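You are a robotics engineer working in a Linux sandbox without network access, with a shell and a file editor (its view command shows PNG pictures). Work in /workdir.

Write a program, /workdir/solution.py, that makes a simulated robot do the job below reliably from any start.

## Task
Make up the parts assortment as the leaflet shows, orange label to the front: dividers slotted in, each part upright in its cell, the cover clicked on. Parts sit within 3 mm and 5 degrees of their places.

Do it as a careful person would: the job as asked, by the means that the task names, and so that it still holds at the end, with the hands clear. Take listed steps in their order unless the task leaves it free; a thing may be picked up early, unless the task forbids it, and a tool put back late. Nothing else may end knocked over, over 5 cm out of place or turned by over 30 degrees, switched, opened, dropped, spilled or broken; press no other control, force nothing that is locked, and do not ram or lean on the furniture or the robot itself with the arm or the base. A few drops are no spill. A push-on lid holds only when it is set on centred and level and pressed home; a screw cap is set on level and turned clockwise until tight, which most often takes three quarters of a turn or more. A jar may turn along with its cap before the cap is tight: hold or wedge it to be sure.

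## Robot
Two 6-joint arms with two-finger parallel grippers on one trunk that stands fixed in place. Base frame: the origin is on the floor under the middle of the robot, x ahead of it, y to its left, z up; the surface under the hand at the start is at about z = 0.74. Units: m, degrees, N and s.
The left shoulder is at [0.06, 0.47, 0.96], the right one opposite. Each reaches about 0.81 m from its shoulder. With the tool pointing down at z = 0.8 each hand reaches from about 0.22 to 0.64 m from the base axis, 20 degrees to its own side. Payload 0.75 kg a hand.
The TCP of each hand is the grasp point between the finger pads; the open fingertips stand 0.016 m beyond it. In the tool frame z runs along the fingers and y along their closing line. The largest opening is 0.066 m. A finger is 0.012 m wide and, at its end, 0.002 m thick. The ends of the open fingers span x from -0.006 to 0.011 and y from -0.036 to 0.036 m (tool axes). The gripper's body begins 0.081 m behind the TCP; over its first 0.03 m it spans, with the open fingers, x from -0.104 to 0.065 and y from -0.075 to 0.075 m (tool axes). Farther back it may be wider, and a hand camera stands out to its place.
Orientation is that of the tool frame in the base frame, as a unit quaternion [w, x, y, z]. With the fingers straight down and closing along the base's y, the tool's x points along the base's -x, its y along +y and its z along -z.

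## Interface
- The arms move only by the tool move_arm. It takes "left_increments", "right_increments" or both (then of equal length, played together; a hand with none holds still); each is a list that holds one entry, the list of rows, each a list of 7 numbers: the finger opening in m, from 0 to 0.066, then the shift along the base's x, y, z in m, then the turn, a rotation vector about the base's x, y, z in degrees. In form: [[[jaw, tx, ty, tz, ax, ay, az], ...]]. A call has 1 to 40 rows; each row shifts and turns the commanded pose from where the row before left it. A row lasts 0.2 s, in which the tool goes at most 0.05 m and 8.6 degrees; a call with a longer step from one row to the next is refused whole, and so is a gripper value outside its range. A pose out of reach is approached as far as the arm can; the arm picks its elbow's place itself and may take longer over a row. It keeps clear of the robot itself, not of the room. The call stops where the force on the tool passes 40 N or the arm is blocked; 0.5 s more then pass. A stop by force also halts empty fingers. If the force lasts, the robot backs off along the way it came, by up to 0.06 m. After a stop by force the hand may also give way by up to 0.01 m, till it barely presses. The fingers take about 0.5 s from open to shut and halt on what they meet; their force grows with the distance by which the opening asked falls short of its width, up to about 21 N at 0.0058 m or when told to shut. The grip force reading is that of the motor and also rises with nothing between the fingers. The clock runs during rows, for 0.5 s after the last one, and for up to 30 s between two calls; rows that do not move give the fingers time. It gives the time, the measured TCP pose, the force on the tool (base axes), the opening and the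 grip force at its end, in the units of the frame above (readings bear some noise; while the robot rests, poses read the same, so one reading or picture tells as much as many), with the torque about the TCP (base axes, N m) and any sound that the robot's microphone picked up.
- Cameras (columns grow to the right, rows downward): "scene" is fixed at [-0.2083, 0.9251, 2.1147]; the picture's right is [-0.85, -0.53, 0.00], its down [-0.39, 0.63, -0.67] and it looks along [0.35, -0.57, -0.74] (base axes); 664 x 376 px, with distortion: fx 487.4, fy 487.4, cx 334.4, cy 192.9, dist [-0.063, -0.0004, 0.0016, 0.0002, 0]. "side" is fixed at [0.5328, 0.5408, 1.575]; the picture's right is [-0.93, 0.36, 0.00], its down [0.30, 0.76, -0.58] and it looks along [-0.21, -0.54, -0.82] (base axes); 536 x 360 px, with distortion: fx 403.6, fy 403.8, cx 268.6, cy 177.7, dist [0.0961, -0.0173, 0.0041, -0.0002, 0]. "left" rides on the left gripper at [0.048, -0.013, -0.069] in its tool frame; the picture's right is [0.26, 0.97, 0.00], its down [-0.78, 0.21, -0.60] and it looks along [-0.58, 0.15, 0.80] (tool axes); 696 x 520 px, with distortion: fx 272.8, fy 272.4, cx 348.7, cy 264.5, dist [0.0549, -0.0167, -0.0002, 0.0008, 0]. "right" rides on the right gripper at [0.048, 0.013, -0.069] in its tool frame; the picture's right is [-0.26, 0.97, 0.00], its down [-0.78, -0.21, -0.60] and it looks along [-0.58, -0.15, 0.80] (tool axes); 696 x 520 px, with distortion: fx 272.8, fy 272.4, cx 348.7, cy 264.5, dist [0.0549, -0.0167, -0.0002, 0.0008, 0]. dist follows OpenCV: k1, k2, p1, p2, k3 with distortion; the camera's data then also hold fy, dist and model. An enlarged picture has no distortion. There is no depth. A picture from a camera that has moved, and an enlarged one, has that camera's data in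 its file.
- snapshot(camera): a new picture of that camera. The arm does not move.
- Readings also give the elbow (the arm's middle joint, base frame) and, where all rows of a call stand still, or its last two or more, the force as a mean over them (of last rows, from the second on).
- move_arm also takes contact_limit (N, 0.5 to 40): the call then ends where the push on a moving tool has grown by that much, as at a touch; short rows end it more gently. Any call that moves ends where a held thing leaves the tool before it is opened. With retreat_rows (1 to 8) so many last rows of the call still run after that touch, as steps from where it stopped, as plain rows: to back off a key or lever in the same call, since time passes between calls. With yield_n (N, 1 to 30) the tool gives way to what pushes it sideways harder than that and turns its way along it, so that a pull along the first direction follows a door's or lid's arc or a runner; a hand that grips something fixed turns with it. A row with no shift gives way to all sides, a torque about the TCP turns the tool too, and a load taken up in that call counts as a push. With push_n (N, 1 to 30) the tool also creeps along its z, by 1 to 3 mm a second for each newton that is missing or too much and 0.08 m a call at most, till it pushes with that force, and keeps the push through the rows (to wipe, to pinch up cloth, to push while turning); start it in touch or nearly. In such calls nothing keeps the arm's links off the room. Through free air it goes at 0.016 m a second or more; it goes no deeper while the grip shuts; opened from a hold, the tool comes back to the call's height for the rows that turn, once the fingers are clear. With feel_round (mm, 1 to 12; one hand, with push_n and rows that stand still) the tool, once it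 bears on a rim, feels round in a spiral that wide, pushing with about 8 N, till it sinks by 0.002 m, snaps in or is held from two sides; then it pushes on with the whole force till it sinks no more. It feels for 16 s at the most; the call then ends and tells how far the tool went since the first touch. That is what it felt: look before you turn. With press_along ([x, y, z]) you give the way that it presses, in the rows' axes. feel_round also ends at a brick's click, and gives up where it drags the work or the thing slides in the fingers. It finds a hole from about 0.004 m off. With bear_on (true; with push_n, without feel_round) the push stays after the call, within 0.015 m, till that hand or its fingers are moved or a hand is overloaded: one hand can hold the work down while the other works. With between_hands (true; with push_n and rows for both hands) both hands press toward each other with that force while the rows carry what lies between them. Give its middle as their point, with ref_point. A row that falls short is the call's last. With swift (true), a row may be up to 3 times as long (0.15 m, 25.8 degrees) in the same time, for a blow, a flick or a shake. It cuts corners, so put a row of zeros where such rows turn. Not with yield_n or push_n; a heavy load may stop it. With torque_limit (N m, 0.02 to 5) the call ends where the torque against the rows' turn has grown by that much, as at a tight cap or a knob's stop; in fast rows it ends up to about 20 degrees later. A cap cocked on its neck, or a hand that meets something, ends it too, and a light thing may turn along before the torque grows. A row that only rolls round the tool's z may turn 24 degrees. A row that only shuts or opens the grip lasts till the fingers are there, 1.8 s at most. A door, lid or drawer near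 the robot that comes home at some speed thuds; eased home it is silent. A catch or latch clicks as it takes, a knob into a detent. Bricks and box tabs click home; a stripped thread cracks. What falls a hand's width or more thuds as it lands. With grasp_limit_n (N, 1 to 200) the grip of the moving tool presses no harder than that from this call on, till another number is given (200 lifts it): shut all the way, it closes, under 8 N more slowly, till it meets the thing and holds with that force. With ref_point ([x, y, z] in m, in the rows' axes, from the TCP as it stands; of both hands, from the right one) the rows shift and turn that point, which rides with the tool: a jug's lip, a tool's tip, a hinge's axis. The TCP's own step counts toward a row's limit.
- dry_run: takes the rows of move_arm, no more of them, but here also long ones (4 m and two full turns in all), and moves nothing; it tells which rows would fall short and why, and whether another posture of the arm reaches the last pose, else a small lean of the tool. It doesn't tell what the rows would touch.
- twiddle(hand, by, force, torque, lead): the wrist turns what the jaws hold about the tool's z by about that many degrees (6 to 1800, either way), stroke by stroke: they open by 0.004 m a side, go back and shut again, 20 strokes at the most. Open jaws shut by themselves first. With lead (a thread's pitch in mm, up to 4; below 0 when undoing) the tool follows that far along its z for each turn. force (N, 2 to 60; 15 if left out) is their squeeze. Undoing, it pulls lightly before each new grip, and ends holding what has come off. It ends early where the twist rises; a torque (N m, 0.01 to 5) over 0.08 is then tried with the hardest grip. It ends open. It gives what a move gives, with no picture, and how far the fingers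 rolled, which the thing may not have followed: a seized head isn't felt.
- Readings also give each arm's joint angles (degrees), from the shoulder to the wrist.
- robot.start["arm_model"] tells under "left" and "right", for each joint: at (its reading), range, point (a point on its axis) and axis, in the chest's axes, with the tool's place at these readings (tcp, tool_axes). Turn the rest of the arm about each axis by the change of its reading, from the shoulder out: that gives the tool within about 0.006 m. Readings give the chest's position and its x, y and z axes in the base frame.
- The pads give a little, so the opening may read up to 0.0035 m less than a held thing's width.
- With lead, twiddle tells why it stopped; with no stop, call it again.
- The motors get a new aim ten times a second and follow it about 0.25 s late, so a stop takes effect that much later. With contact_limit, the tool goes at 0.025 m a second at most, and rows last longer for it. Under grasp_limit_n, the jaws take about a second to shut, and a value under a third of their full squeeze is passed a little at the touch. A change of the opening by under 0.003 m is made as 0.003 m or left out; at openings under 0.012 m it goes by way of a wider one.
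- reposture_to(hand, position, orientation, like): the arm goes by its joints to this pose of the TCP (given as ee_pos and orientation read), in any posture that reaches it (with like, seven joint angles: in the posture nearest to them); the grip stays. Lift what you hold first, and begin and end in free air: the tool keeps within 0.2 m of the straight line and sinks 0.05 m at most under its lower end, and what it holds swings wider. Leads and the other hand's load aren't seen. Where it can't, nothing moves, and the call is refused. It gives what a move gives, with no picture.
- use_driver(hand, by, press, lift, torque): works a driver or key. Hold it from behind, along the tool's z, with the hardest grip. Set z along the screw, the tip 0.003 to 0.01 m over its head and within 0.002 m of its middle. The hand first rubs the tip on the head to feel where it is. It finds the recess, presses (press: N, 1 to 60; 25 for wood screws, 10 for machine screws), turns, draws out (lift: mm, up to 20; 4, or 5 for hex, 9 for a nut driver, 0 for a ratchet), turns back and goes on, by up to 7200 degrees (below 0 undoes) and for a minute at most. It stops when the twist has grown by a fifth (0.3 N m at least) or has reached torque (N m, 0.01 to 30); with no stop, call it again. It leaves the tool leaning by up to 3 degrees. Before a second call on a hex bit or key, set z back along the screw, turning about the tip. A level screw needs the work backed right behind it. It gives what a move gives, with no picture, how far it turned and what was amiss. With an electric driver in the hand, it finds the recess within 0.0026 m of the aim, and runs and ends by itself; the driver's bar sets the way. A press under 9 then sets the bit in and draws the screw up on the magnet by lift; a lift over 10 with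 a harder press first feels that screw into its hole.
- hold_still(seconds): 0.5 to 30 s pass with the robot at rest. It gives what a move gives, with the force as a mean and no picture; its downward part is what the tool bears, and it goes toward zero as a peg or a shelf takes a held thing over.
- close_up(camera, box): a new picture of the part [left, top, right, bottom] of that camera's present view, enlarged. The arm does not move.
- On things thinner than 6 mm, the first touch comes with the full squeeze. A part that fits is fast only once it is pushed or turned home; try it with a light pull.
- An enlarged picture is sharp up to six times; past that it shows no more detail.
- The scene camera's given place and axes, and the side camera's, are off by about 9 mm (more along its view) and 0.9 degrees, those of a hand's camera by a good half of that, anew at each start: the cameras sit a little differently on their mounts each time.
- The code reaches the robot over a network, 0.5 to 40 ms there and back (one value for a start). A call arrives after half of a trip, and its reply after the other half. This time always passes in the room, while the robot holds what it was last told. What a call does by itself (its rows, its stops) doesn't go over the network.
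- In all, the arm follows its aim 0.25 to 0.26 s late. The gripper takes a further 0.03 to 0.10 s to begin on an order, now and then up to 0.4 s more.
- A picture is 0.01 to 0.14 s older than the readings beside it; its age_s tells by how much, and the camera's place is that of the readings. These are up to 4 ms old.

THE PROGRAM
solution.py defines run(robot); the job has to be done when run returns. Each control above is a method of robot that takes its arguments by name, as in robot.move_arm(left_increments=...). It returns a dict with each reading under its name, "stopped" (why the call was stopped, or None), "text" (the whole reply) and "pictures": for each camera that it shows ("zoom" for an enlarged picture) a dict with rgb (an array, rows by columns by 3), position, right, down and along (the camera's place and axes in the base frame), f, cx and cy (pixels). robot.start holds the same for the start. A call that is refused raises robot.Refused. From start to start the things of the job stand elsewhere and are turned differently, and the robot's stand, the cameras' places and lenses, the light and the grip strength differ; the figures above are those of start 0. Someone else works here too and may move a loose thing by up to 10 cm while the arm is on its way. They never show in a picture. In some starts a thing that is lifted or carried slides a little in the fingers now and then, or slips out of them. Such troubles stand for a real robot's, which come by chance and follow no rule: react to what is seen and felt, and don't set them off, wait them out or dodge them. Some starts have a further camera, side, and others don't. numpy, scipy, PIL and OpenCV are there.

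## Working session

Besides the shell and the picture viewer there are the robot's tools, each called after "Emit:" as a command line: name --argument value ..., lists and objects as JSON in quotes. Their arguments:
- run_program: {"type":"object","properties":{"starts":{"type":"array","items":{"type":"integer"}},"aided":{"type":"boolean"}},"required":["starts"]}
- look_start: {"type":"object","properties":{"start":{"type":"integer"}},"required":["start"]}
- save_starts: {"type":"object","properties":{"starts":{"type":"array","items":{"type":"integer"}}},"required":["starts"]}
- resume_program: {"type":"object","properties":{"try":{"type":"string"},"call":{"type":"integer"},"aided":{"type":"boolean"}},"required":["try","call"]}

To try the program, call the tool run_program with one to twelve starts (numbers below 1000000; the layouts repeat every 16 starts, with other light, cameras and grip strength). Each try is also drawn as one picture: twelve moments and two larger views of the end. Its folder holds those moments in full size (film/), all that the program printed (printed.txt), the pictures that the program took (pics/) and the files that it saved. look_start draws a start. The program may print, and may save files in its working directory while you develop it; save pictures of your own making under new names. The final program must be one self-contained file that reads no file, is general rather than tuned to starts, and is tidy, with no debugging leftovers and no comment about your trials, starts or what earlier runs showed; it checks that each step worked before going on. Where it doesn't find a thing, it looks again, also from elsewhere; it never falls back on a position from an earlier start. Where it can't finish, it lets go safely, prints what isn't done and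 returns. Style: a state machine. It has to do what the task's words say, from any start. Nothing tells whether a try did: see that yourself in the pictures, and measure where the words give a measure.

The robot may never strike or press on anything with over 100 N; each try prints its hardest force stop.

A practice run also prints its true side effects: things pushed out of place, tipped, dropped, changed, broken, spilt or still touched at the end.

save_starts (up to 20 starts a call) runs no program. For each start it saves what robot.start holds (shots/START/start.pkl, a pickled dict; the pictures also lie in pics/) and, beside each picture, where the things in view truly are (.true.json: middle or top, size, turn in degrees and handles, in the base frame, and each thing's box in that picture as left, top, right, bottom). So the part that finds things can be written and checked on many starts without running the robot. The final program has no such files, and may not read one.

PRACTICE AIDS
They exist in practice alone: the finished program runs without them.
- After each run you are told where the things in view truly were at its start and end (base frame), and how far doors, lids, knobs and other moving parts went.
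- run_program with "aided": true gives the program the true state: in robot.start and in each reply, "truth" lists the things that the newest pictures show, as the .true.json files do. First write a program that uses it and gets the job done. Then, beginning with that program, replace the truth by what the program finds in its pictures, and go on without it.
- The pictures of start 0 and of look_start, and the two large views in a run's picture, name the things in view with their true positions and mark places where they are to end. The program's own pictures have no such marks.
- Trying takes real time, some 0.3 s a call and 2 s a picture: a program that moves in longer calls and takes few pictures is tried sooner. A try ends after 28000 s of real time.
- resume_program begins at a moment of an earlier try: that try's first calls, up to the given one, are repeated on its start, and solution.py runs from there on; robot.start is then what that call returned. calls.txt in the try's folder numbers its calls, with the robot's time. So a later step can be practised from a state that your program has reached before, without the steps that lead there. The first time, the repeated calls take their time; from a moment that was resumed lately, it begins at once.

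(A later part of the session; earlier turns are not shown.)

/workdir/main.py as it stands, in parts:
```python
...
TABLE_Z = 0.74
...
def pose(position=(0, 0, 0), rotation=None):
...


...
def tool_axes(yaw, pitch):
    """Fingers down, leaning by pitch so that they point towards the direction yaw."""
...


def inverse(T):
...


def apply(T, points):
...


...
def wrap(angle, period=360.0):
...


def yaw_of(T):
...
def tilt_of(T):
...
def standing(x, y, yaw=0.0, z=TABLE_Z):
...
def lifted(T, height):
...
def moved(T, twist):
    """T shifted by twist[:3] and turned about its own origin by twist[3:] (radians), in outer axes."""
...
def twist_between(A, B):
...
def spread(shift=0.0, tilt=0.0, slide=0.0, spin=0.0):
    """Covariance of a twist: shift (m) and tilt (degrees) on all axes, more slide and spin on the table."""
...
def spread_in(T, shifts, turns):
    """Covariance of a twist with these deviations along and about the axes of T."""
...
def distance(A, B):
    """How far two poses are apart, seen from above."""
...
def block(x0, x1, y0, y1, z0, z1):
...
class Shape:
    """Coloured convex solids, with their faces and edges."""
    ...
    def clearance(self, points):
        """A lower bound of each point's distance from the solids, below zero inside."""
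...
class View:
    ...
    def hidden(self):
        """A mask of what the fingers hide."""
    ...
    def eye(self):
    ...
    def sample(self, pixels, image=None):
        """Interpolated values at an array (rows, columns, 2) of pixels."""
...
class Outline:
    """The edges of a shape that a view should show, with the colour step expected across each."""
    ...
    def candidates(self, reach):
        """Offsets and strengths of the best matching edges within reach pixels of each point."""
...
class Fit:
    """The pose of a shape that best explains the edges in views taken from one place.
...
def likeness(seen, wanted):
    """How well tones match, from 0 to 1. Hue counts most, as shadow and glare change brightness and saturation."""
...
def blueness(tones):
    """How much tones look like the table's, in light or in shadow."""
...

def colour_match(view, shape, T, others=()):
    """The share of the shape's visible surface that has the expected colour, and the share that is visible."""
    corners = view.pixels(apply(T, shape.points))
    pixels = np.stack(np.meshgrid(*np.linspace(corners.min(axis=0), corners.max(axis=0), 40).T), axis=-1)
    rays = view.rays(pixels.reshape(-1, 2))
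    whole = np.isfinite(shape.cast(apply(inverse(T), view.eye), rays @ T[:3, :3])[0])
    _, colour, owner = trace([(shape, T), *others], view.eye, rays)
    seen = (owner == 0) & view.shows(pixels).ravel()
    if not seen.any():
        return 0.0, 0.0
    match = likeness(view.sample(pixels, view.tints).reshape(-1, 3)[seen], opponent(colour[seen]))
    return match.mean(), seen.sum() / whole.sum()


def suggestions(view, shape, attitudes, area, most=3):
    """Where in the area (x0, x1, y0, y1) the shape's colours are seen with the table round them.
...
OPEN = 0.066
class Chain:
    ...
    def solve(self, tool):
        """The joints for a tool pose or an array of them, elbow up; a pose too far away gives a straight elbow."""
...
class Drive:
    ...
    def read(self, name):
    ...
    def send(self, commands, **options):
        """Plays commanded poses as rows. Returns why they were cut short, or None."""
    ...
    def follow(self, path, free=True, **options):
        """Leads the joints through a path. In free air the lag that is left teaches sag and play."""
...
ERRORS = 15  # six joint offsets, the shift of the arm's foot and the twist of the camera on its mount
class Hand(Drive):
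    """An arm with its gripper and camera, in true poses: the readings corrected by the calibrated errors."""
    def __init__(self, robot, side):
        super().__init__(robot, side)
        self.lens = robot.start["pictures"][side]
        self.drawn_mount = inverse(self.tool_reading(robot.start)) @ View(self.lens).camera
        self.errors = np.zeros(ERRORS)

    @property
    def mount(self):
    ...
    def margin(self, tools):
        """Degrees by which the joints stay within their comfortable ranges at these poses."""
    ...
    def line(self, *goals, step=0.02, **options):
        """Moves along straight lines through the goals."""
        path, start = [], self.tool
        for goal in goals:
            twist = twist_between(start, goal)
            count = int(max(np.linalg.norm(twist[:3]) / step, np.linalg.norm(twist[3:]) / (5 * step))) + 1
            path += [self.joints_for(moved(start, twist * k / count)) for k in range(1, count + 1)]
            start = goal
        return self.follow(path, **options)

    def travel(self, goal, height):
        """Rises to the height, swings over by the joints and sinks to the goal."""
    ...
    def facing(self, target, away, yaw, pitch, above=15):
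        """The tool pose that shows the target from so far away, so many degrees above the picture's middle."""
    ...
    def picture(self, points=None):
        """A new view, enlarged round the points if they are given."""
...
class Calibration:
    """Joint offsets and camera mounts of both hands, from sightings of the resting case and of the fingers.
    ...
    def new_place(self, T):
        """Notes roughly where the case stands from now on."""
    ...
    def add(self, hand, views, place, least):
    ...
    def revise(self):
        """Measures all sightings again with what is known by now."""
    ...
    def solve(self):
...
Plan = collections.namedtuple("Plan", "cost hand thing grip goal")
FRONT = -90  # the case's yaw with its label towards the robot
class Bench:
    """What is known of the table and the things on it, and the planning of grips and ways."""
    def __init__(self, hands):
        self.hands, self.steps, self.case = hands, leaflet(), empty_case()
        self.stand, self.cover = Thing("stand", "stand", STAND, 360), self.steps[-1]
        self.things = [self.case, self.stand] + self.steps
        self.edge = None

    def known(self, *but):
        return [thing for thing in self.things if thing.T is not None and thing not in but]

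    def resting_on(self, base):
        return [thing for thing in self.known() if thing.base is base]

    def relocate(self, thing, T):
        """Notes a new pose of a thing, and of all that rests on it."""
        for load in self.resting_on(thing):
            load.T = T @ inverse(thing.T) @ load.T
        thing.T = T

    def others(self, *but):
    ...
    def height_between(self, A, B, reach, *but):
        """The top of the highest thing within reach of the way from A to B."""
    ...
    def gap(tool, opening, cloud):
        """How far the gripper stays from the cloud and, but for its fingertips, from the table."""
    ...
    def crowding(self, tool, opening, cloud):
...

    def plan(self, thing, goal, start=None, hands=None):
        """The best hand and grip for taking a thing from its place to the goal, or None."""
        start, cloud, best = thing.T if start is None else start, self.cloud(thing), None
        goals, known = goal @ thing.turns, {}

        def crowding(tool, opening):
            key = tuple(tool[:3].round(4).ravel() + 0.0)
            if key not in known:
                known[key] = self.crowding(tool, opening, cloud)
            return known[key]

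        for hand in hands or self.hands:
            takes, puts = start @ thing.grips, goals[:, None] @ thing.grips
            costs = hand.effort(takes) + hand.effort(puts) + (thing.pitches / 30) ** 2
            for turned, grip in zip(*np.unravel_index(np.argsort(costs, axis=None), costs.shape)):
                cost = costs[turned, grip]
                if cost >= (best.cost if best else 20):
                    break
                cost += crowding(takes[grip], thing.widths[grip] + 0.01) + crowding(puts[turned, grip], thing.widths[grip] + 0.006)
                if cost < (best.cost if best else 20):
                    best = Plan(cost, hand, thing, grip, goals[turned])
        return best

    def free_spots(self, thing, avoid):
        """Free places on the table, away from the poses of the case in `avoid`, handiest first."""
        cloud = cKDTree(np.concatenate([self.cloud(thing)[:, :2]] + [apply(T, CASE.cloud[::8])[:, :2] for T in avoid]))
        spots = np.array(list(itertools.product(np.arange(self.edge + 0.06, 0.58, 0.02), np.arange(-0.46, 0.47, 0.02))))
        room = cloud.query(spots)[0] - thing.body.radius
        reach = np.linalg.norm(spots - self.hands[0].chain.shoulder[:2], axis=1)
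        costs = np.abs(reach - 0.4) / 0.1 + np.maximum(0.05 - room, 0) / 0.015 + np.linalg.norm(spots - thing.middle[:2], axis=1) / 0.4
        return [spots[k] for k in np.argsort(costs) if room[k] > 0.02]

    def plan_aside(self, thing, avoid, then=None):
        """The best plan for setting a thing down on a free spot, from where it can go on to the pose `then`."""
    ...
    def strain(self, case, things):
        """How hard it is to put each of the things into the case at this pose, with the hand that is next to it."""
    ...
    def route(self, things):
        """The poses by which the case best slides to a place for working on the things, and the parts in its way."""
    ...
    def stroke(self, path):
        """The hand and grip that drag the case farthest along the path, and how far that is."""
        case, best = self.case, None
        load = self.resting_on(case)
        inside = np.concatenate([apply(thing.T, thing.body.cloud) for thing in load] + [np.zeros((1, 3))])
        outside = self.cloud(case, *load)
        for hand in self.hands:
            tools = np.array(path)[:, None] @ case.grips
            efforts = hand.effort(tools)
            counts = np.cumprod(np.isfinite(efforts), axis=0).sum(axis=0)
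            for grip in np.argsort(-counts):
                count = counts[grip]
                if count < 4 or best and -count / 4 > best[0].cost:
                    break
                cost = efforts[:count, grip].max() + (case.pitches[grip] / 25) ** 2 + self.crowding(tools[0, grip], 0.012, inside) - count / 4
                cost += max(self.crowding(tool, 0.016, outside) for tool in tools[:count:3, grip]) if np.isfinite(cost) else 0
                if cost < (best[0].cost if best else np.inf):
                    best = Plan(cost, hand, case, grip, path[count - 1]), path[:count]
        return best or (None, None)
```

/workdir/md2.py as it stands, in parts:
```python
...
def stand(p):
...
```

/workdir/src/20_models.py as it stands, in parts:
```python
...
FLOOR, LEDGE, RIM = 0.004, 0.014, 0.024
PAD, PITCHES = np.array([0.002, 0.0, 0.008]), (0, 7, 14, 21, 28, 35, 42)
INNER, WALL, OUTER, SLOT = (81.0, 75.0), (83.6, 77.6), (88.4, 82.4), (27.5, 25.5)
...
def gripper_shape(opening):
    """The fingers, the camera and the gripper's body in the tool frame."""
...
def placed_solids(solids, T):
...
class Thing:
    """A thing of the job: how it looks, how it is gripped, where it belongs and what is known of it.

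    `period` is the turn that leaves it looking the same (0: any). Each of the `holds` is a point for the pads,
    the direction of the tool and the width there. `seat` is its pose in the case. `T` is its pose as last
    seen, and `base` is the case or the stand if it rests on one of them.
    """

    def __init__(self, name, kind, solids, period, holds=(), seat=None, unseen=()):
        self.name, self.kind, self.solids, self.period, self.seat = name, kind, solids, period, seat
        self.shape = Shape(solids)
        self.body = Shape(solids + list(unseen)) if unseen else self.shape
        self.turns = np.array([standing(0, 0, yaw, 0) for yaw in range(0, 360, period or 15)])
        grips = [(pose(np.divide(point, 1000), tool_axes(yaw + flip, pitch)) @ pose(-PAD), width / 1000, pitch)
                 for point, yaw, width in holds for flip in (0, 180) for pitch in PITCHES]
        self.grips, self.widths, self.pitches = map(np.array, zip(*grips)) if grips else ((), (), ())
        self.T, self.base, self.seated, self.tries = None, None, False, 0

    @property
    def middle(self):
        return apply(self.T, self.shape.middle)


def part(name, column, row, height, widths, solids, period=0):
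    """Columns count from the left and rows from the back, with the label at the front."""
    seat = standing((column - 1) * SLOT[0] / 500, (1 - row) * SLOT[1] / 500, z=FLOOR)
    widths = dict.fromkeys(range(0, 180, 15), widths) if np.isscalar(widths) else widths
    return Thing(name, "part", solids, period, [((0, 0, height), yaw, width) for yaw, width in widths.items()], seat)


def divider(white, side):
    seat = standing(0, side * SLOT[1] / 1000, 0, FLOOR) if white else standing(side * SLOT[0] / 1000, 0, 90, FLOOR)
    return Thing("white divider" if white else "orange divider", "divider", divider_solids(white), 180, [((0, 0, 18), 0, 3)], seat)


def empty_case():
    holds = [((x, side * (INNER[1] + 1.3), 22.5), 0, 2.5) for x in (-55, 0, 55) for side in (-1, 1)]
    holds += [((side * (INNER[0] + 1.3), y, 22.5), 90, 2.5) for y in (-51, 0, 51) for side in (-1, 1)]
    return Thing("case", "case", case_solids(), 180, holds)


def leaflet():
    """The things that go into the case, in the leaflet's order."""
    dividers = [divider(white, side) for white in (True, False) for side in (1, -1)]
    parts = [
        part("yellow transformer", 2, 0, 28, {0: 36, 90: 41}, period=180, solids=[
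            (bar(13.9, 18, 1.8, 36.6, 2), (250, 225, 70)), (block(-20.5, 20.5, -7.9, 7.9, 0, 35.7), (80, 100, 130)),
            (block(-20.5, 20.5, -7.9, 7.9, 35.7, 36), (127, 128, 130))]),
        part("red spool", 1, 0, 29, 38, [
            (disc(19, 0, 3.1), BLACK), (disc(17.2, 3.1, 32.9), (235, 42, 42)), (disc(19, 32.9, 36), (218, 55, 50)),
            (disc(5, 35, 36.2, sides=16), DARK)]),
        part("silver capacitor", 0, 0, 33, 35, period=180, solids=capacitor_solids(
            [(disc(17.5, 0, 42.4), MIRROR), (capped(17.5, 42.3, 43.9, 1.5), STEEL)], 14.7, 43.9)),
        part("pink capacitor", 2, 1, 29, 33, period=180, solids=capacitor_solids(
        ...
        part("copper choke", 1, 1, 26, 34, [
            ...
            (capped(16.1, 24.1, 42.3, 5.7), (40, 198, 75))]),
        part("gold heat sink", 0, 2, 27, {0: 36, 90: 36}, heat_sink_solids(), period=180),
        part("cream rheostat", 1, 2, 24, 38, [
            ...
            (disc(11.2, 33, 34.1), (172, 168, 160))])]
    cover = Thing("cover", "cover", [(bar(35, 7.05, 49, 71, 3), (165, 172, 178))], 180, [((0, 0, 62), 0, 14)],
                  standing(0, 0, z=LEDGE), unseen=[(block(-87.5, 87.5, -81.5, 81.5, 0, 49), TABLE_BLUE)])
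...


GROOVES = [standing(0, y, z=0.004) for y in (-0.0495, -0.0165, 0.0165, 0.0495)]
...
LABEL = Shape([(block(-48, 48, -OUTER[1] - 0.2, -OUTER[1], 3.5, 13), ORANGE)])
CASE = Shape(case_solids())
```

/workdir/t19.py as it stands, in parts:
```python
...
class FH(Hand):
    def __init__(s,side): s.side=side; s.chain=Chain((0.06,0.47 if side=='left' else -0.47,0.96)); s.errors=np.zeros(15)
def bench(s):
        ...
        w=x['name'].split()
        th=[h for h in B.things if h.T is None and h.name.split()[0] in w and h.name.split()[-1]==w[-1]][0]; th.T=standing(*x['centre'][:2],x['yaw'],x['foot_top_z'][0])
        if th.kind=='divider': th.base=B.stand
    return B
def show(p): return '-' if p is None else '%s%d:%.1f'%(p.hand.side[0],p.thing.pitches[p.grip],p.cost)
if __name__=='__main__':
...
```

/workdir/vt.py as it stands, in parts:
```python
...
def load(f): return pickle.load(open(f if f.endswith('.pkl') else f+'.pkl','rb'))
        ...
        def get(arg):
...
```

```bash
cd /workdir; python3 - <<'E'
s=open('src/20_models.py').read()
s=s.replace('part("yellow transformer", 2, 0, 28,','part("yellow transformer", 2, 0, 31,').replace('part("gold heat sink", 0, 2, 27,','part("gold heat sink", 0, 2, 30.5,').replace('part("red spool", 1, 0, 29,','part("red spool", 1, 0, 30,')
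s=s.replace("(0, 7, 14, 21, 28, 35, 42)","(0, 7, 14, 21, 28, 35, 42, 49, 56)")
s=s.replace('''    `period` is the turn that leaves it looking the same (0: any). Each of the `holds` is a point for the pads,
    the direction of the tool and the width there. `seat` is its pose in the case. `T` is its pose as last
    seen, and `base` is the case or the stand if it rests on one of them.
''','''    `period` is the turn that leaves it looking the same (0: any). Each of the `holds` is a point for the pads,
    the direction of the tool, the width there and how askew that is. `seat` is its pose in the case. `T` is its
    pose as last seen, and `base` is the case or the stand if it rests on one of them.
''')
s=s.replace('''        grips = [(pose(np.divide(point, 1000), tool_axes(yaw + flip, pitch)) @ pose(-PAD), width / 1000, pitch)
                 for point, yaw, width in holds for flip in (0, 180) for pitch in PITCHES]
        self.grips, self.widths, self.pitches = map(np.array, zip(*grips)) if grips else ((), (), ())
        self.T, self.base, self.seated, self.tries = None, None, False, 0
''','''        grips = [(pose(np.divide(point, 1000), tool_axes(yaw + flip, pitch)) @ pose(-PAD), width / 1000,
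                  (pitch / 30) ** 2 + abs(skew) / 3) for point, yaw, width, skew in holds for flip in (0, 180) for pitch in PITCHES]
        self.grips, self.widths, self.costs = map(np.array, zip(*grips)) if grips else ((), (), ())
        self.T, self.base, self.found, self.seated, self.tries = standing(0, 0), None, False, False, 0
''')
s=s.replace('''    widths = dict.fromkeys(range(0, 180, 15), widths) if np.isscalar(widths) else widths
    return Thing(name, "part", solids, period, [((0, 0, height), yaw, width) for yaw, width in widths.items()], seat)
''','''    if np.isscalar(widths):
        holds = [((0, 0, height), yaw, widths, 0) for yaw in range(0, 180, 15)]
    else:
        holds = [((0, 0, height), yaw + skew, width + abs(skew) / 3, skew) for yaw, width in widths.items() for skew in range(-24, 25, 12)]
    return Thing(name, "part", solids, period, holds, seat)
''')
s=s.replace("[((0, 0, 18), 0, 3)]","[((0, 0, 18), 0, 3, 0)]").replace("22.5), 0, 2.5)","22.5), 0, 2.5, 0)").replace("22.5), 90, 2.5)","22.5), 90, 2.5, 0)").replace("[((0, 0, 62), 0, 14)]","[((0, 0, 62), 0, 14, 0)]")
open('src/20_models.py','w').write(s)
s=open('src/60_bench.py').read()
s=s.replace("(thing.pitches / 30) ** 2","thing.costs").replace("(case.pitches[grip] / 25) ** 2","1.5 * case.costs[grip]")
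s=s.replace("if thing.T is not None and thing not in but]","if thing.found and thing not in but]")
s=s.replace("return [thing for thing in self.known() if thing.base is base]","return [thing for thing in self.things if thing.base is base]")
s=s.replace('''        self.edge = None
''','''        self.edge = None
        for thing, groove in zip(self.steps, GROOVES):
            thing.T, thing.base = self.stand.T @ groove, self.stand

    @property
    def free_hands(self):
        return [hand for hand in self.hands if not hand.load]
''')
s=s.replace('''            load.T = T @ inverse(thing.T) @ load.T
        thing.T = T
''','''            load.T, load.found = T @ inverse(thing.T) @ load.T, True
        thing.T, thing.found = T, True

    def assembly(self, base, kinds=("divider",), but=None):
        """One shape for a thing and those of these kinds that rest on it, and the list of them all."""
        loads = [thing for thing in self.resting_on(base) if thing.kind in kinds and thing is not but]
        solids = [solid for load in loads for solid in placed_solids(load.solids, inverse(base.T) @ load.T)]
        return Shape(base.solids + solids) if loads else base.shape, [base] + loads
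''')
s=s.replace("for hand in hands or self.hands:","for hand in self.free_hands:").replace("def plan(self, thing, goal, start=None, hands=None):","def plan(self, thing, goal, start=None):")
s=s.replace("        for hand in self.hands:\n            tools = np.array(path)","        for hand in self.free_hands:\n            tools = np.array(path)")
s=s.replace('''        start, cloud, best = thing.T if start is None else start, self.cloud(thing), None
        goals, known = goal @ thing.turns, {}
''','''        start, cloud, best = thing.T if start is None else start, self.cloud(thing), None
        cloud = cloud[np.min([np.linalg.norm(cloud - T[:3, 3], axis=1) for T in (start, goal)], axis=0) < 0.2]
        goals, known = goal @ thing.turns, {}
''')
s=s.replace('''    def free_spots(''','''    def plan_held(self, hand, goal):
        """The best way to turn the thing in a hand for setting it down at the goal, or None."""
        thing, goals, cloud = hand.load, goal @ hand.load.turns, self.cloud(hand.load)
        tools = goals @ inverse(hand.hold)
        costs = [effort + self.crowding(tool, hand.width + 0.007, cloud) if np.isfinite(effort) else np.inf
                 for tool, effort in zip(tools, hand.effort(tools))]
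        return Plan(min(costs), hand, thing, None, goals[np.argmin(costs)]) if np.isfinite(min(costs)) else None

    def free_spots(''')
open('src/60_bench.py','w').write(s)
s=open('src/50_hand.py').read()
s=s.replace('''        self.errors = np.zeros(ERRORS)
''','''        self.errors = np.zeros(ERRORS)
        self.load, self.hold = None, None  # the thing in the fingers and its pose in the tool frame
''')
s=s.replace('''        return self.follow(path, **options)
''','''        stopped = self.follow(path, **options)
        if self.load:
            self.load.T = self.tool @ self.hold
        return stopped
''')
open('src/50_hand.py','w').write(s)
s=open('t19.py').read()
s=s.replace("s.errors=np.zeros(15)","s.errors=np.zeros(15); s.load=None").replace("h.T is None","not h.found").replace("        if th.kind=='divider': th.base=B.stand","        th.found=True").replace("p.thing.pitches[p.grip]","PITCHES[p.grip%len(PITCHES)]")
open('t19.py','w').write(s)
E
cat > src/70_eyes.py <<'E'


# ----------------------------------------------------------------------------------------------- eyes

WORK_AREA = (0.18, 0.82, -0.54, 0.58)
LOOKOUTS = [(0.29, 0.10, 1.0, -25), (0.28, 0.36, 1.0, -15), (0.5, 0.22, 0.98, -15), (0.42, 0.08, 0.94, -50),
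            (0.52, 0.42, 0.95, -15), (0.36, 0.24, 0.93, 10), (0.33, 0.42, 0.92, -60)]
HOME = LOOKOUTS[1]


def lookout(hand, spot):
    """The tool pose for one of the lookouts, which are written for the left hand."""
    x, y, z, yaw = spot
    side = np.sign(hand.chain.shoulder[1])
    return pose((x, side * y, z), tool_axes(side * yaw, 0))


class Eyes:
    """Finds and measures things with the hand cameras, and keeps the bench up to date."""

    def __init__(self, bench):
        self.bench = bench

    def vantage(self, hand, target, away, yaw=None, above=15, least_pitch=0):
        """A pose from which the hand sees the target, looking towards yaw or else outward; None if out of reach."""
        yaw = np.degrees(np.arctan2(*(target - hand.chain.shoulder)[1::-1])) if yaw is None else yaw
        poses = (hand.facing(target, away, yaw, pitch, above) for pitch in range(least_pitch, 50, 3))
        return next((T for T in poses if hand.margin(T) > 3 and T[2, 3] > TABLE_Z + 0.1), None)

    def fit(self, view, thing, guess, doubt, but=None):
        shape, members = self.bench.assembly(thing, but=but)
        others = self.bench.others(*members) + [view.fingers]
        fit = Fit([view], shape, guess, doubt, others)
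        fit.colour, fit.visible = colour_match(view, shape, fit.T, others)
        fit.good = fit.score > (0.62 if thing.kind in ("case", "stand") else 0.55) and fit.colour > 0.35 and fit.score * fit.colour > 0.3
        return fit

    def close_view(self, hand, thing, T, margin=0.012):
        return hand.picture(apply(T, block(*np.ravel([thing.shape.low - margin, thing.shape.high + margin], order="F"))))

    def measure(self, hand, thing, slide=0.004, spin=2.0, but=None):
        """Measures a thing again near its known place. Returns whether it is there."""
        if thing.kind in ("case", "stand"):
            view = hand.picture()
        else:
            view = self.close_view(hand, thing, thing.T)
        doubt = spread(0.0008, 0.6, slide, spin) if thing.base else spread(0.002, 0.4, slide, spin)
        guess = thing.T if thing.base or tilt_of(thing.T) > 3 else standing(*thing.T[:2, 3], yaw_of(thing.T))
        fit = self.fit(view, thing, guess, doubt * (1, 1, 1, 1, 1, 1 if thing.period else 1e-3), but)
        if fit.good:
            self.bench.relocate(thing, fit.T)
        return fit.good

    def look_at(self, hand, thing, **doubts):
        """Measures a thing and what it rests on, and looks round for it if it has been moved."""
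        for target, options in [(thing.base, dict(but=thing))] * bool(thing.base) + [(thing, doubts)]:
            if not self.measure(hand, target, **options):
                target.found = False
                return False
        return True

    def measure_load(self, hand):
        """Measures how the thing lies in the fingers. Returns whether it is seen there."""
        thing, tool = hand.load, hand.tool
        view = self.close_view(hand, thing, tool @ hand.hold)
        for slip, swing in ((0.002, 2.5), (0.006, 10)):
            about_pads = spread_in(tool, (slip, 0.0007, slip), (0.6, swing, swing if thing.kind == "part" else 0.6))
            lever = np.eye(6)
            lever[:3, 3:] = np.cross(np.eye(3), (tool @ hand.hold)[:3, 3] - apply(tool, PAD)).T
            fit = self.fit(view, thing, tool @ hand.hold, lever @ about_pads @ lever.T)
            if fit.good:
                thing.T, hand.hold = fit.T, inverse(tool) @ fit.T
                return True
        return False

    def scan(self, hand, things):
        """Looks for things from where the hand is."""
        view, hints = hand.picture(), []
        for thing in things:
            shape = self.bench.assembly(thing, ("divider", "part"))[0]
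            attitudes = [standing(0, 0, yaw) for yaw in range(0, thing.period or 1, 30 if thing.kind == "part" else 15)]
            hints += [(score + (thing.kind in ("case", "stand")), thing, T)
                      for score, T in suggestions(view, shape, attitudes, WORK_AREA, most=4) if score > 0.32]
        for _, thing, T in sorted(hints, key=lambda hint: -hint[0]):
            middle = apply(T, thing.shape.middle)
            taken = any(other.body.clearance(apply(inverse(other.T), [np.r_[middle[:2], other.middle[2]]]))[0] < 0.008
                        or np.linalg.norm(other.middle - middle) < 0.8 * other.body.radius
                        for other in self.bench.known(*self.bench.resting_on(thing)))
            if not thing.found and not taken:
                self.confirm(hand, thing, T)

    def confirm(self, hand, thing, hint):
        """Takes a close look at a place where the thing's colours were seen."""
        view = self.close_view(hand, thing, hint, margin=0.025)
        yaws = {"part": range(0, thing.period or 1, 30), "case": (0, 90)}.get(thing.kind, (0,))
        doubt = spread(0.002, 0.4, 0.005 if thing.kind == "part" else 0.008, 10 if thing.kind == "part" else 6)
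        fit = max((self.fit(view, thing, hint @ standing(0, 0, yaw, 0), doubt) for yaw in yaws), key=lambda fit: fit.score)
        if fit.good and fit.visible > 0.55 and fit.score * fit.colour > (0.52 if thing.kind == "cover" else 0.38):
            turns = fit.T @ thing.turns if thing.kind == "case" else [fit.T]
            self.bench.relocate(thing, min(turns, key=lambda T: abs(wrap(yaw_of(T) - yaw_of(thing.T)))))

    def note_table_edge(self, view):
        """Notes the nearest x at which the table is seen."""
        x = np.arange(0.12, 0.5, 0.004)
        pixels = view.pixels(np.stack(np.meshgrid(x, np.arange(-0.2, 0.2, 0.01), TABLE_Z), axis=-1)[:, :, 0])
        blue = blueness(view.sample(pixels, view.tints)) * view.shows(pixels) * (view.sample(pixels, view.hidden) == 0)
        edge = x[np.argmax(np.r_[blue.mean(axis=0)[:-1] > 0.4, True])]
        self.bench.edge = min(edge, self.bench.edge or edge)

    def label_shows(self, hand, case):
        """Whether the label is seen where it would be with the case at this pose; None if that is hidden."""
        view = hand.picture(apply(case, LABEL.points))
        others = self.bench.others() + [view.fingers]
        T = case @ pose((0, -0.0005, 0))
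        match, visible = colour_match(view, LABEL, T, others, lambda tones, _: np.clip(tones[:, 1] / 0.2 - 0.5, 0, 1))
        return None if visible < 0.4 or 0.15 < match < 0.35 else match > 0.25
E
python3 - <<'E'
s=open('/workdir/src/35_search.py').read()
s=s.replace("def colour_match(view, shape, T, others=()):","def colour_match(view, shape, T, others=(), judge=likeness):").replace("match = likeness(view.sample(pixels, view.tints)","match = judge(view.sample(pixels, view.tints)")
s=s.replace("    corners = view.pixels(apply(T, shape.points))\n","    corners = np.clip(view.pixels(apply(T, shape.points)), -view.size / 2, 1.5 * view.size)\n")
s=s.replace("seen.sum() / whole.sum()","seen.sum() / max(whole.sum(), 1)")
open('/workdir/src/35_search.py','w').write(s)
E
cat > src/80_job.py <<'E'


# ------------------------------------------------------------------------------------------------ job

class Job:
    """The state machine. Each state is a method that returns the next one, or None at the end."""

    def __init__(self, robot):
        self.hands = [Hand(robot, side) for side in ("left", "right")]
        self.bench = Bench(self.hands)
        self.eyes, self.case = Eyes(self.bench), self.bench.case
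        self.calibration = Calibration(self.hands)
        self.plan, self.path, self.trouble, self.inspected = None, None, None, False

    def run(self):
        state = self.find_case
        for _ in range(400):
            try:
                state = state()
            except self.hands[0].robot.Refused as refusal:
                state = self.fail(f"the robot refused a call: {refusal}") if state != self.give_up else None
            if state is None:
                return
        self.fail("it took too many steps")()

    def fail(self, trouble):
        self.trouble = trouble
        return self.give_up

    # moving about

    def go(self, hand, goal):
        """Takes a hand to a pose over all that is in the way, with the other hand at home."""
        for mover, target in [(other, lookout(other, HOME)) for other in self.hands if other is not hand] + [(hand, goal)]:
            start = mover.tool
            if mover is not hand and np.linalg.norm(twist_between(start, target)[:3]) < 0.03:
                continue
            points = gripper_shape(OPEN).points
            points = np.r_[points, apply(mover.hold, mover.load.body.points)] if mover.load else points
            hang = -min((points @ T[2, :3]).min() for T in (start, target))
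            reach = 0.07 + (mover.load.body.radius if mover.load else 0.02)
            top = self.bench.height_between(start, target, reach, mover.load)
            unknown = not all(thing.found for thing in self.bench.things)
            stopped = mover.travel(target, max(top, TABLE_Z + 0.075 * unknown) + hang + 0.014)
            if stopped:
                return stopped
        return None

    def hover(self, thing, tool, over):
        """The pose above `tool` at which the fingertips, or the thing in them, are clear of the height `over`."""
        lowest = apply(tool @ thing[1], thing[0].points)[:, 2].min()
        return lifted(tool, max(over + 0.014 - lowest, 0.01))

    # getting to know the table

    def find_case(self):
        for spot, hand in itertools.product(LOOKOUTS, self.hands[::-1]):
            self.go(hand, lookout(hand, spot))
            view = hand.picture()
            for _, hint in suggestions(view, CASE, [standing(0, 0, yaw) for yaw in range(0, 180, 15)], WORK_AREA, most=2):
                tries = [Calibration(self.hands) for _ in range(2)]
                for calibration, yaw in zip(tries, (0, 90)):
                    calibration.new_place(hint @ standing(0, 0, yaw, 0))
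                sightings = [calibration.measure(hand, [view], 0) for calibration in tries]
                best = np.argmax([sighting["score"] for sighting in sightings])
                if sightings[best]["score"] > 0.72:
                    self.calibration = tries[best]
                    self.calibration.sightings.append(sightings[best])
                    self.calibration.solve()
                    return self.calibrate
        return self.fail("the case was not found")

    def calibrate(self):
        """Each hand looks at its own fingers, and at the case from several sides."""
        calibration = self.calibration
        for hand in self.hands[::-1]:
            fingers = hand.picture(apply(hand.tool, [(0, 0.05, 0.016), (0, -0.05, 0.016)]))
            calibration.add(hand, [fingers], None, 0.4)
            seen = 0
            for away, aside in ((0.3, 0), (0.25, -50), (0.18, -25), (0.17, 0), (0.2, 25), (0.27, 50), (0.33, -25), (0.33, 25)):
                middle = apply(calibration.places[0], CASE.middle)
                yaw = np.degrees(np.arctan2(*(middle - hand.chain.shoulder)[1::-1])) + aside
                vantage = self.eyes.vantage(hand, middle, away, yaw)
                if seen < 6 and vantage is not None and not self.go(hand, vantage):
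                    seen += calibration.add(hand, [hand.picture()], 0, 0.6)
            if seen < 3:
                return self.fail(f"the {hand.side} camera could not be calibrated on the case")
        calibration.revise()
        self.bench.relocate(self.case, calibration.places[0])
        return self.survey

    def survey(self):
        for spot, hand in [(spot, hand) for hand in self.hands for spot in LOOKOUTS[:1]]:
            self.go(hand, lookout(hand, spot))
            self.eyes.note_table_edge(hand.picture())
            self.eyes.scan(hand, self.missing())
        return self.search if self.search() == self.give_up else self.read_label

    def missing(self):
        return [thing for thing in self.bench.things if not thing.found and not (thing.base and not thing.base.found)]

    def search(self):
        """Looks for what is missing, first round its last place and then from all lookouts."""
        visits = []
        for thing in self.missing():
            hands = sorted(self.hands, key=lambda hand: (bool(hand.load), distance(hand.tool, thing.T)))
            poses = ((hand, self.eyes.vantage(hand, thing.middle, 0.27)) for hand in hands if thing.T[0, 3] > 0)
            visits += [(hand, T) for hand, T in poses if T is not None][:1]
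        for spots in (LOOKOUTS[1:3], LOOKOUTS[3:] + LOOKOUTS[:1]):
            visits += [(hand, lookout(hand, spot)) for hand in self.hands for spot in spots]
        for hand, T in visits:
            if self.missing():
                self.go(hand, T)
                self.eyes.scan(hand, self.missing())
        if self.missing():
            return self.fail("not found: " + ", ".join(thing.name for thing in self.missing()))
        return self.choose

    def read_label(self):
        """Tells the case's front from its back."""
        sides = sorted(self.case.T @ self.case.turns, key=lambda T: -T[0, 1])
        for aside, side, hand in itertools.product((0, 30, -30, 55, -55), sides, self.hands[::-1]):
            vantage = self.eyes.vantage(hand, apply(side, LABEL.middle), 0.24, yaw_of(side) + 90 + aside, least_pitch=15)
            if vantage is not None and not self.go(hand, vantage) and self.eyes.measure(hand, self.case):
                side = min(self.case.T @ self.case.turns, key=lambda T: abs(wrap(yaw_of(T) - yaw_of(side))))
                shows = self.eyes.label_shows(hand, side)
                if shows is not None:
                    self.case.T = side if shows else side @ self.case.turns[1]
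                    return self.choose
        return self.fail("the label was not found")

    # deciding

    def choose(self):
        bench = self.bench
        todo = [thing for thing in bench.steps if not thing.seated]
        if self.missing():
            return self.search
        if not todo:
            return self.finish
        if todo[0].tries > 7:
            return self.fail(f"the {todo[0].name} would not go into its place")
        if todo[0] is bench.cover and not self.inspected and not any(hand.load for hand in self.hands):
            return self.inspect
        askew = abs(wrap(yaw_of(self.case.T) - FRONT)) > 7
        if askew or bench.strain(self.case.T, todo).max() > (3.5 if todo == bench.steps else 5):
            path, in_way = bench.route(todo)
            if path and (askew or distance(path[-1], self.case.T) > 0.012):
                if in_way:
                    self.plan = bench.plan_aside(in_way[0], path, path[-1] @ in_way[0].seat)
                    return self.pick if self.plan else self.fail(f"the {in_way[0].name} is in the case's way")
                self.plan, self.path = bench.stroke(path)
                return self.drag if self.plan else self.fail("the case can't be gripped")
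        thing = todo[0]
        holder = next((hand for hand in self.hands if hand.load is thing), None)
        goal = self.case.T @ thing.seat
        if holder:
            self.plan = bench.plan_held(holder, goal)
            return self.carry if self.plan else self.fail(f"the {thing.name} can't be brought to its place")
        self.plan = bench.plan(thing, goal)
        if thing.kind != "divider" and (not self.plan or self.plan.cost > 5):
            aside = bench.plan_aside(thing, [], goal)
            self.plan = aside if aside and (not self.plan or aside.cost + 1.5 < self.plan.cost) else self.plan
        return self.pick if self.plan else self.fail(f"the {thing.name} can't be reached")

    # handling

    def grasp(self):
        """Closes the fingers on the planned thing. Returns the state to go on with if that fails."""
        _, hand, thing, index, _ = self.plan
        grip, width, planned = thing.grips[index], thing.widths[index], thing.T
        cloud = self.bench.cloud(thing)
        hand.jaw = next((width + play for play in (0.02, 0.015) if self.bench.gap(planned @ grip, width + play, cloud) > 0.004), width + 0.01)
        hand.jaw = min(hand.jaw, OPEN)
        fingers = gripper_shape(OPEN), np.eye(4)
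        if self.go(hand, self.hover(fingers, planned @ grip, self.bench.top(thing) + 0.004)):
            return self.choose
        if not self.eyes.look_at(hand, thing) or distance(thing.T, planned) > 0.012:
            return self.choose
        tool = thing.T @ grip
        stopped = hand.line(lifted(tool, hand.tool[2, 3] - tool[2, 3] - 0.008), tool)
        if not stopped and self.eyes.measure(hand, thing, slide=0.0015, spin=1):
            hand.settle(thing.T @ grip, lambda miss: np.linalg.norm(miss[:2]) < 0.0015 and abs(miss[2]) < 0.0015, tries=4)
            hand.set_jaw(0, rows=3)
            if max(width - 0.008, 0.0008) < hand.width < width + 0.004:
                return None
        self.let_go(hand, width + 0.012)
        return self.choose

    def let_go(self, hand, opening):
        """Opens the fingers and rises clear of the thing."""
        hand.set_jaw(opening, rows=3)
        hand.load = None
        hand.line(lifted(hand.tool, 0.045))

    def drag(self):
        """Slides the case along the planned path, holding it by a wall."""
        hand, case = self.plan.hand, self.case
        case.tries += 1
        if case.tries > 12:
            return self.fail("the case would not go to its place")
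        failed = self.grasp()
        if failed:
            return failed
        hold = inverse(case.T) @ hand.tool
        height = case.T[2, 3] - TABLE_Z + 0.002
        hand.line(*(lifted(T @ hold, height) for T in self.path[1:]), step=0.012)
        self.bench.relocate(case, hand.tool @ inverse(hold))
        self.let_go(hand, 0.014)
        case.T = standing(*case.T[:2, 3], yaw_of(case.T))
        vantage = self.eyes.vantage(hand, case.middle, 0.22)
        if vantage is not None:
            self.go(hand, vantage)
        self.eyes.look_at(hand, case, slide=0.008, spin=5)
        return self.choose

    def pick(self):
        _, hand, thing, index, goal = self.plan
        thing.tries += 1
        failed = self.grasp()
        if failed:
            return failed
        hand.load, hand.hold, thing.base = thing, inverse(hand.tool) @ thing.T, None
        hand.hold[1, 3] -= apply(hand.hold, apply(thing.grips[index], PAD))[1]
        stopped = hand.line(lifted(hand.tool, 0.035))
        if not self.holds(hand):
            return self.lost
        self.plan = self.bench.plan_held(hand, goal)
        return self.carry if self.plan and not stopped else self.choose

    def holds(self, hand):
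        return hand.width > 0.0008 and self.eyes.measure_load(hand)

    def lost(self):
        """The thing is no longer in the fingers."""
        hand, thing = self.plan.hand, self.plan.thing
        self.let_go(hand, OPEN)
        thing.found = False
        return self.search

    def carry(self):
        _, hand, thing, _, goal = self.plan
        into_case = distance(goal, self.case.T @ thing.seat) < 0.02
        over = self.bench.height_between(goal, goal, thing.body.radius, thing)
        self.go(hand, self.hover((thing.body, hand.hold), goal @ inverse(hand.hold), over))
        if not self.holds(hand):
            return self.lost
        if into_case:
            planned = self.case.T
            if not self.eyes.look_at(hand, self.case) or distance(self.case.T, planned) > 0.012:
                return self.choose
            self.plan = self.plan._replace(goal=self.case.T @ inverse(planned) @ goal)
            return self.lower if thing.kind == "part" else self.insert
        tool = goal @ inverse(hand.hold)
        hand.line(lifted(tool, 0.006))
        hand.line(lifted(tool, -0.002), free=False)
        self.let_go(hand, hand.width + 0.014)
        thing.T = goal
        self.eyes.look_at(hand, thing)
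        return self.choose

    def take_aim(self):
        """Measures the case and the thing in the hand from close by. Returns the tool pose that seats it, or None."""
        hand, before = self.plan.hand, self.case.T
        if not self.holds(hand) or not self.eyes.measure(hand, self.case, slide=0.002, spin=1):
            return None
        self.plan = self.plan._replace(goal=self.case.T @ inverse(before) @ self.plan.goal)
        return self.plan.goal @ inverse(hand.hold)

    def lower(self):
        """Sets a part down in the middle of its cell."""
        _, hand, thing, _, goal = self.plan
        tool = goal @ inverse(hand.hold)
        hand.settle(lifted(tool, hand.tool[2, 3] - tool[2, 3] - 0.004), lambda miss: np.linalg.norm(miss[:2]) < 0.002, tries=3)
        stopped = hand.line(lifted(tool, 0.004))
        tool = None if stopped else self.take_aim()
        if tool is None:
            return self.withdraw
        hand.settle(lifted(tool, 0.0003), lambda miss: np.linalg.norm(miss[:2]) < 0.0009 and abs(miss[2]) < 0.0013, tries=8)
        return self.release

    def insert(self):
        """Lowers a divider into its slots, or the cover over the case's wall."""
        _, hand, thing, _, goal = self.plan
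        depth = RIM - thing.seat[2, 3]
        hand.line(lifted(goal @ inverse(hand.hold), depth + 0.005))
        for _ in range(5):
            tool = self.take_aim()
            if tool is None:
                break
            hand.settle(lifted(tool, depth + 0.003), lambda miss: np.linalg.norm(miss[:2]) + 0.08 * abs(miss[5]) < 0.001, tries=8)
            hand.line(lifted(tool, depth - 0.008), free=False)
            if hand.tool[2, 3] < tool[2, 3] + depth - 0.0035:
                hand.line(lifted(tool, -0.004), free=False)
                if thing.kind == "cover":
                    hand.send([hand.command] * 8, push_n=22, press_along=[0, 0, -1])
                if hand.tool[2, 3] < tool[2, 3] + 0.002:
                    return self.release
            hand.line(lifted(tool, depth + 0.005))
        return self.withdraw

    def withdraw(self):
        hand = self.plan.hand
        self.plan.thing.tries += 1
        hand.line(lifted(hand.tool, 0.05))
        return self.choose if self.holds(hand) else self.lost

    def release(self):
        _, hand, thing, _, goal = self.plan
        self.let_go(hand, hand.width + (0.009 if thing.kind == "part" else 0.012))
        thing.T, thing.base = goal, self.case
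        self.check(hand, thing)
        return self.choose

    def check(self, hand, thing):
        """Measures a thing in the case and notes whether it sits in its place."""
        thing.seated = False
        if self.eyes.look_at(hand, thing, slide=0.0015, spin=1.5):
            seat = min(self.case.T @ thing.seat @ thing.turns, key=lambda T: abs(wrap(yaw_of(T) - yaw_of(thing.T))))
            miss = twist_between(seat, thing.T)
            turned = np.degrees(abs(miss[5])) if thing.period else 0
            thing.seated = np.linalg.norm(miss[:2]) < 0.002 and abs(miss[2]) < 0.002 and max(turned, tilt_of(inverse(seat) @ thing.T)) < 3
            thing.miss = miss
            if thing.seated and thing.kind == "divider":
                thing.T = seat

    def inspect(self):
        """Goes over all that is in the case before the cover closes it."""
        hand = self.hands[0]
        vantage = self.eyes.vantage(hand, self.case.middle, 0.19, above=25)
        if vantage is not None and not self.go(hand, vantage):
            for thing in self.bench.steps[4:-1]:
                self.check(hand, thing)
        self.inspected = all(thing.seated for thing in self.bench.steps[:-1])
        return self.choose

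    # ending

    def finish(self):
        self.go(self.hands[0], lookout(self.hands[0], HOME))
        print("The assortment is made up.")

    def give_up(self):
        for hand in self.hands:
            if hand.load:
                self.let_go(hand, OPEN)
        self.go(self.hands[0], lookout(self.hands[0], HOME))
        print(f"Stopped because {self.trouble}.")
        print("Not done:", ", ".join(thing.name for thing in self.bench.steps if not thing.seated))


def run(robot):
    Job(robot).run()
E
cat > hook.py <<'E'
"""dev wrapper: logging round main.py"""
import sys; sys.path.insert(0,'/workdir')
import os
import main as M, numpy as np, pickle, cv2, time, traceback, functools, re
np.set_printoptions(precision=2,suppress=True,linewidth=200)
_log=open('log.txt','a'); os.makedirs('dbg',exist_ok=True)
S=dict(n=0,truth={},job=None,t0=time.time(),fit=0)
def L(*a): print(*a,file=_log,flush=True)
K=np.array([1e3,1e3,1e3,57.3,57.3,57.3])
def things(r): t=r.get('truth') or []; return t if isinstance(t,list) else t['things']
class Spy:
    def __init__(s,robot): s._r=robot
    def __getattr__(s,k):
        f=getattr(s._r,k)
        if k in('start','Refused'): return f
        def call(**kw):
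            r=f(**kw); S['n']+=1; S['last']=r
            if k in('move_arm',):
                side='left' if 'left_increments' in kw else 'right'; F=np.array(r[side+'_contact_force'])
                snd=[l for l in r['text'].split('\n') if re.search('sound|click|thud|heard|microphone',l)]
                if r['stopped'] or snd or 'out of reach' in r['text']: L('   !!',S['n'],r['stopped'],snd,'OOR' if 'out of reach' in r['text'] else '',F)
            return r
        return call
def ps(T): return '(%.1f %.1f %.1f y%.1f t%.1f)'%(*(T[:3,3]*1e3-(0,0,740)),M.yaw_of(T),M.tilt_of(T))
def overlay(view,shape,T,others):
    o=M.Outline(view,shape,T,list(others),800); im=view.rgb[:,:,::-1].copy()
    if len(o.points):
        pl,st=o.candidates(4); ok=(st*np.exp(-.5*(pl/1.5)**2)).max(1)
        for p,k in zip(o.pixels,ok): cv2.circle(im,(int(round(p[0]*16)),int(round(p[1]*16))),14,((0,255,0) if k>0.5 else (0,0,255)),-1,cv2.LINE_AA,4)
    return im
def install(verbose=True):
    fit0=M.Eyes.fit
    def fit(self,view,thing,guess,doubt,*a,**k):
        f=fit0(self,view,thing,guess,doubt,*a,**k); S['fit']+=1; who=sys._getframe(1).f_code.co_name
        if who in('<genexpr>','confirm') and not f.good: return f
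        L('   fit',S['n'],who,thing.name,'e%.2f c%.2f v%.2f n%d'%(f.score,f.colour,f.visible,f.points),'OK' if f.good else 'BAD',ps(f.T),'d',M.twist_between(guess,f.T)*K)
        name='dbg/%03d_%s'%(S['n'],thing.name.split()[0])
        cv2.imwrite(name+'.jpg',overlay(view,f.shape,f.T,f.others))
        if not f.good or os.path.exists('/workdir/SAVEALL'):
            pickle.dump(dict(rgb=view.rgb,f=view.focal[0],fy=view.focal[1],cx=view.centre[0],cy=view.centre[1],position=view.camera[:3,3],right=view.camera[:3,0],down=view.camera[:3,1],along=view.camera[:3,2],tool=view.fingers[1],width=2*(np.abs(view.fingers[0].points[:,1]).min()-0.0002),guess=guess,doubt=doubt,T=f.T,name=thing.name,who=who,world=[(t.name,t.T,t.found,t.base and t.base.name) for t in self.bench.things]),open(name+'.pkl','wb'))
        return f
    M.Eyes.fit=fit
    st0=M.Hand.settle
    def settle(self,goal,good,*a,**k):
        ms=[]
        def g(m): ms.append(m); return good(m)
        r=st0(self,goal,g,*a,**k); L('   settle',S['n'],r,' '.join('[%.1f %.1f %.1f|%.1f]'%tuple((m*K)[[0,1,2,5]]) for m in ms)); return r
    M.Hand.settle=settle
    ln0=M.Hand.line
    def line(self,*goals,**k):
        r=ln0(self,*goals,**k)
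        if k.get('free') is False or r: L('   line',S['n'],r,'miss',M.twist_between(self.tool,goals[-1])*K,'F',self.read('contact_force'),'w',self.width)
        return r
    M.Hand.line=line
    sj0=M.Hand.set_jaw
    def set_jaw(self,o,*a,**k):
        T=self.tool; r=sj0(self,o,*a,**k); L('   jaw',S['n'],'%.1f -> %.1f'%(o*1e3,self.width*1e3),'moved',(M.twist_between(T,self.tool)*K)[:3]); return r
    M.Hand.set_jaw=set_jaw
    def wrapstate(name):
        f=getattr(M.Job,name)
        @functools.wraps(f)
        def g(self,*a,**k):
            p=self.plan; S['job']=self
            if name in('pick','drag'): L(name.upper(),S['n'],'t%d'%(time.time()-S['t0']),p.thing.name,p.hand.side,'pitch %.0f'%(180-M.tilt_of(p.thing.T@p.thing.grips[p.grip])),'cost %.1f'%p.cost,ps(p.thing.T),'->',ps(p.goal))
            elif name not in('check','choose'): L(' '+name,S['n'],'t%d'%(time.time()-S['t0']))
            r=f(self,*a,**k)
            if name=='check': L('  CHECK',a[1].name,a[1].seated,getattr(a[1],'miss',np.zeros(6))*K)
            if name=='calibrate':
                for h in self.hands: L('  cal',h.side,np.degrees(h.errors[:6]),h.errors[6:9]*1e3,h.errors[9:]*K,[round(float(s['score']),2) for s in self.calibration.sightings if s['hand'] is h])
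            if name=='read_label': L('  case',ps(self.case.T),'edge',self.bench.edge)
            return r
        setattr(M.Job,name,g)
    for n in [n for n in vars(M.Job) if not n.startswith('_') and n not in('run','go','hover','missing','holds','let_go','fail','grasp','take_aim')]: wrapstate(n)
CELL={'silver':(-55,51),'red':(0,51),'yellow':(55,51),'green':(-55,0),'copper':(0,0),'pink':(55,0),'gold':(-55,-51),'cream':(0,-51),'fluted':(55,-51),'clear':(0,0)}
def verdict(robot):
    ts={}
    for cam in ('scene','left','right'):
        r=robot.snapshot(camera=cam); tt=things(r)
        if len(tt)>len(ts): ts=tt
    if not ts: return
    c=[t for t in ts if 'case' in t['name']][0]; C=M.standing(*c['centre'][:2],c['yaw']); out=['case %s %s'%(c['centre'],c['yaw'])]; worst=0
    for t in ts:
        k=t['name'].split()[0]; p=M.apply(M.inverse(C),t['centre'])[:2]*1e3
        if k in('grey','divider'): continue
        w=CELL.get(k) or ((0,25.5*np.sign(p[1])) if k=='long' else (27.5*np.sign(p[0]),0)); e=np.linalg.norm(p-w)
        yaw=M.wrap(t['yaw']-c['yaw']-(90 if k=='short' else 0),180) if k in('silver','pink','yellow','gold','clear','long','short') else 0
        z=t['foot_top_z'][0]*1e3-740-(14 if k=='clear' else 4); bad=e>2.9 or abs(yaw)>4 or t['tilt']>3 or abs(z)>1.5; worst+=bad
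        out.append('%s%s:%.1f/%d/%.0f/t%d'%('BAD ' if bad else '',k,e,yaw,z,t['tilt']))
    L('VERDICT','FAIL' if worst or len(ts)<16 or abs(M.wrap(c['yaw']+90))>10 else 'PASS',len(ts),*out)
def run(robot,entry=None):
    install()
    try: (entry or M.run)(Spy(robot))
    except Exception: L(traceback.format_exc()); print('CRASH')
    L('END',S['n'],'calls',S['fit'],'fits %.0fs real %.0fs cpu'%(time.time()-S['t0'],time.process_time()),S['job'] and S['job'].trouble)
    verdict(robot)
E
cat > solution.py <<'E'
import sys; sys.path.insert(0,'/workdir')
from hook import run
E
sh build.sh; python3 -c "import main"; python3 t19.py 6 11
```

```text
6 park cream l0:0.0 drag r0:-7.0 31 case [0.345 0.   ] r14:2.7 r0:2.1 r0:1.9 r7:2.5 r28:4.7 r14:1.5 r35:4.7 l14:1.6 l0:1.4 l0:1.2 (gold - via -) l0:2.2 l14:1.5 r0:0.2 2s 2s
11 park pink l0:0.7 drag l0:-7.7 31 case [0.345 0.   ] r0:2.1 r0:1.8 r0:1.9 r0:2.6 (yellow l21:5.1 via l0:3.9) l7:1.4 l0:0.7 l7:1.8 l0:1.4 l7:1.4 l0:1.4 l21:4.1 (black - via -) r0:0.4 2s 2s
```

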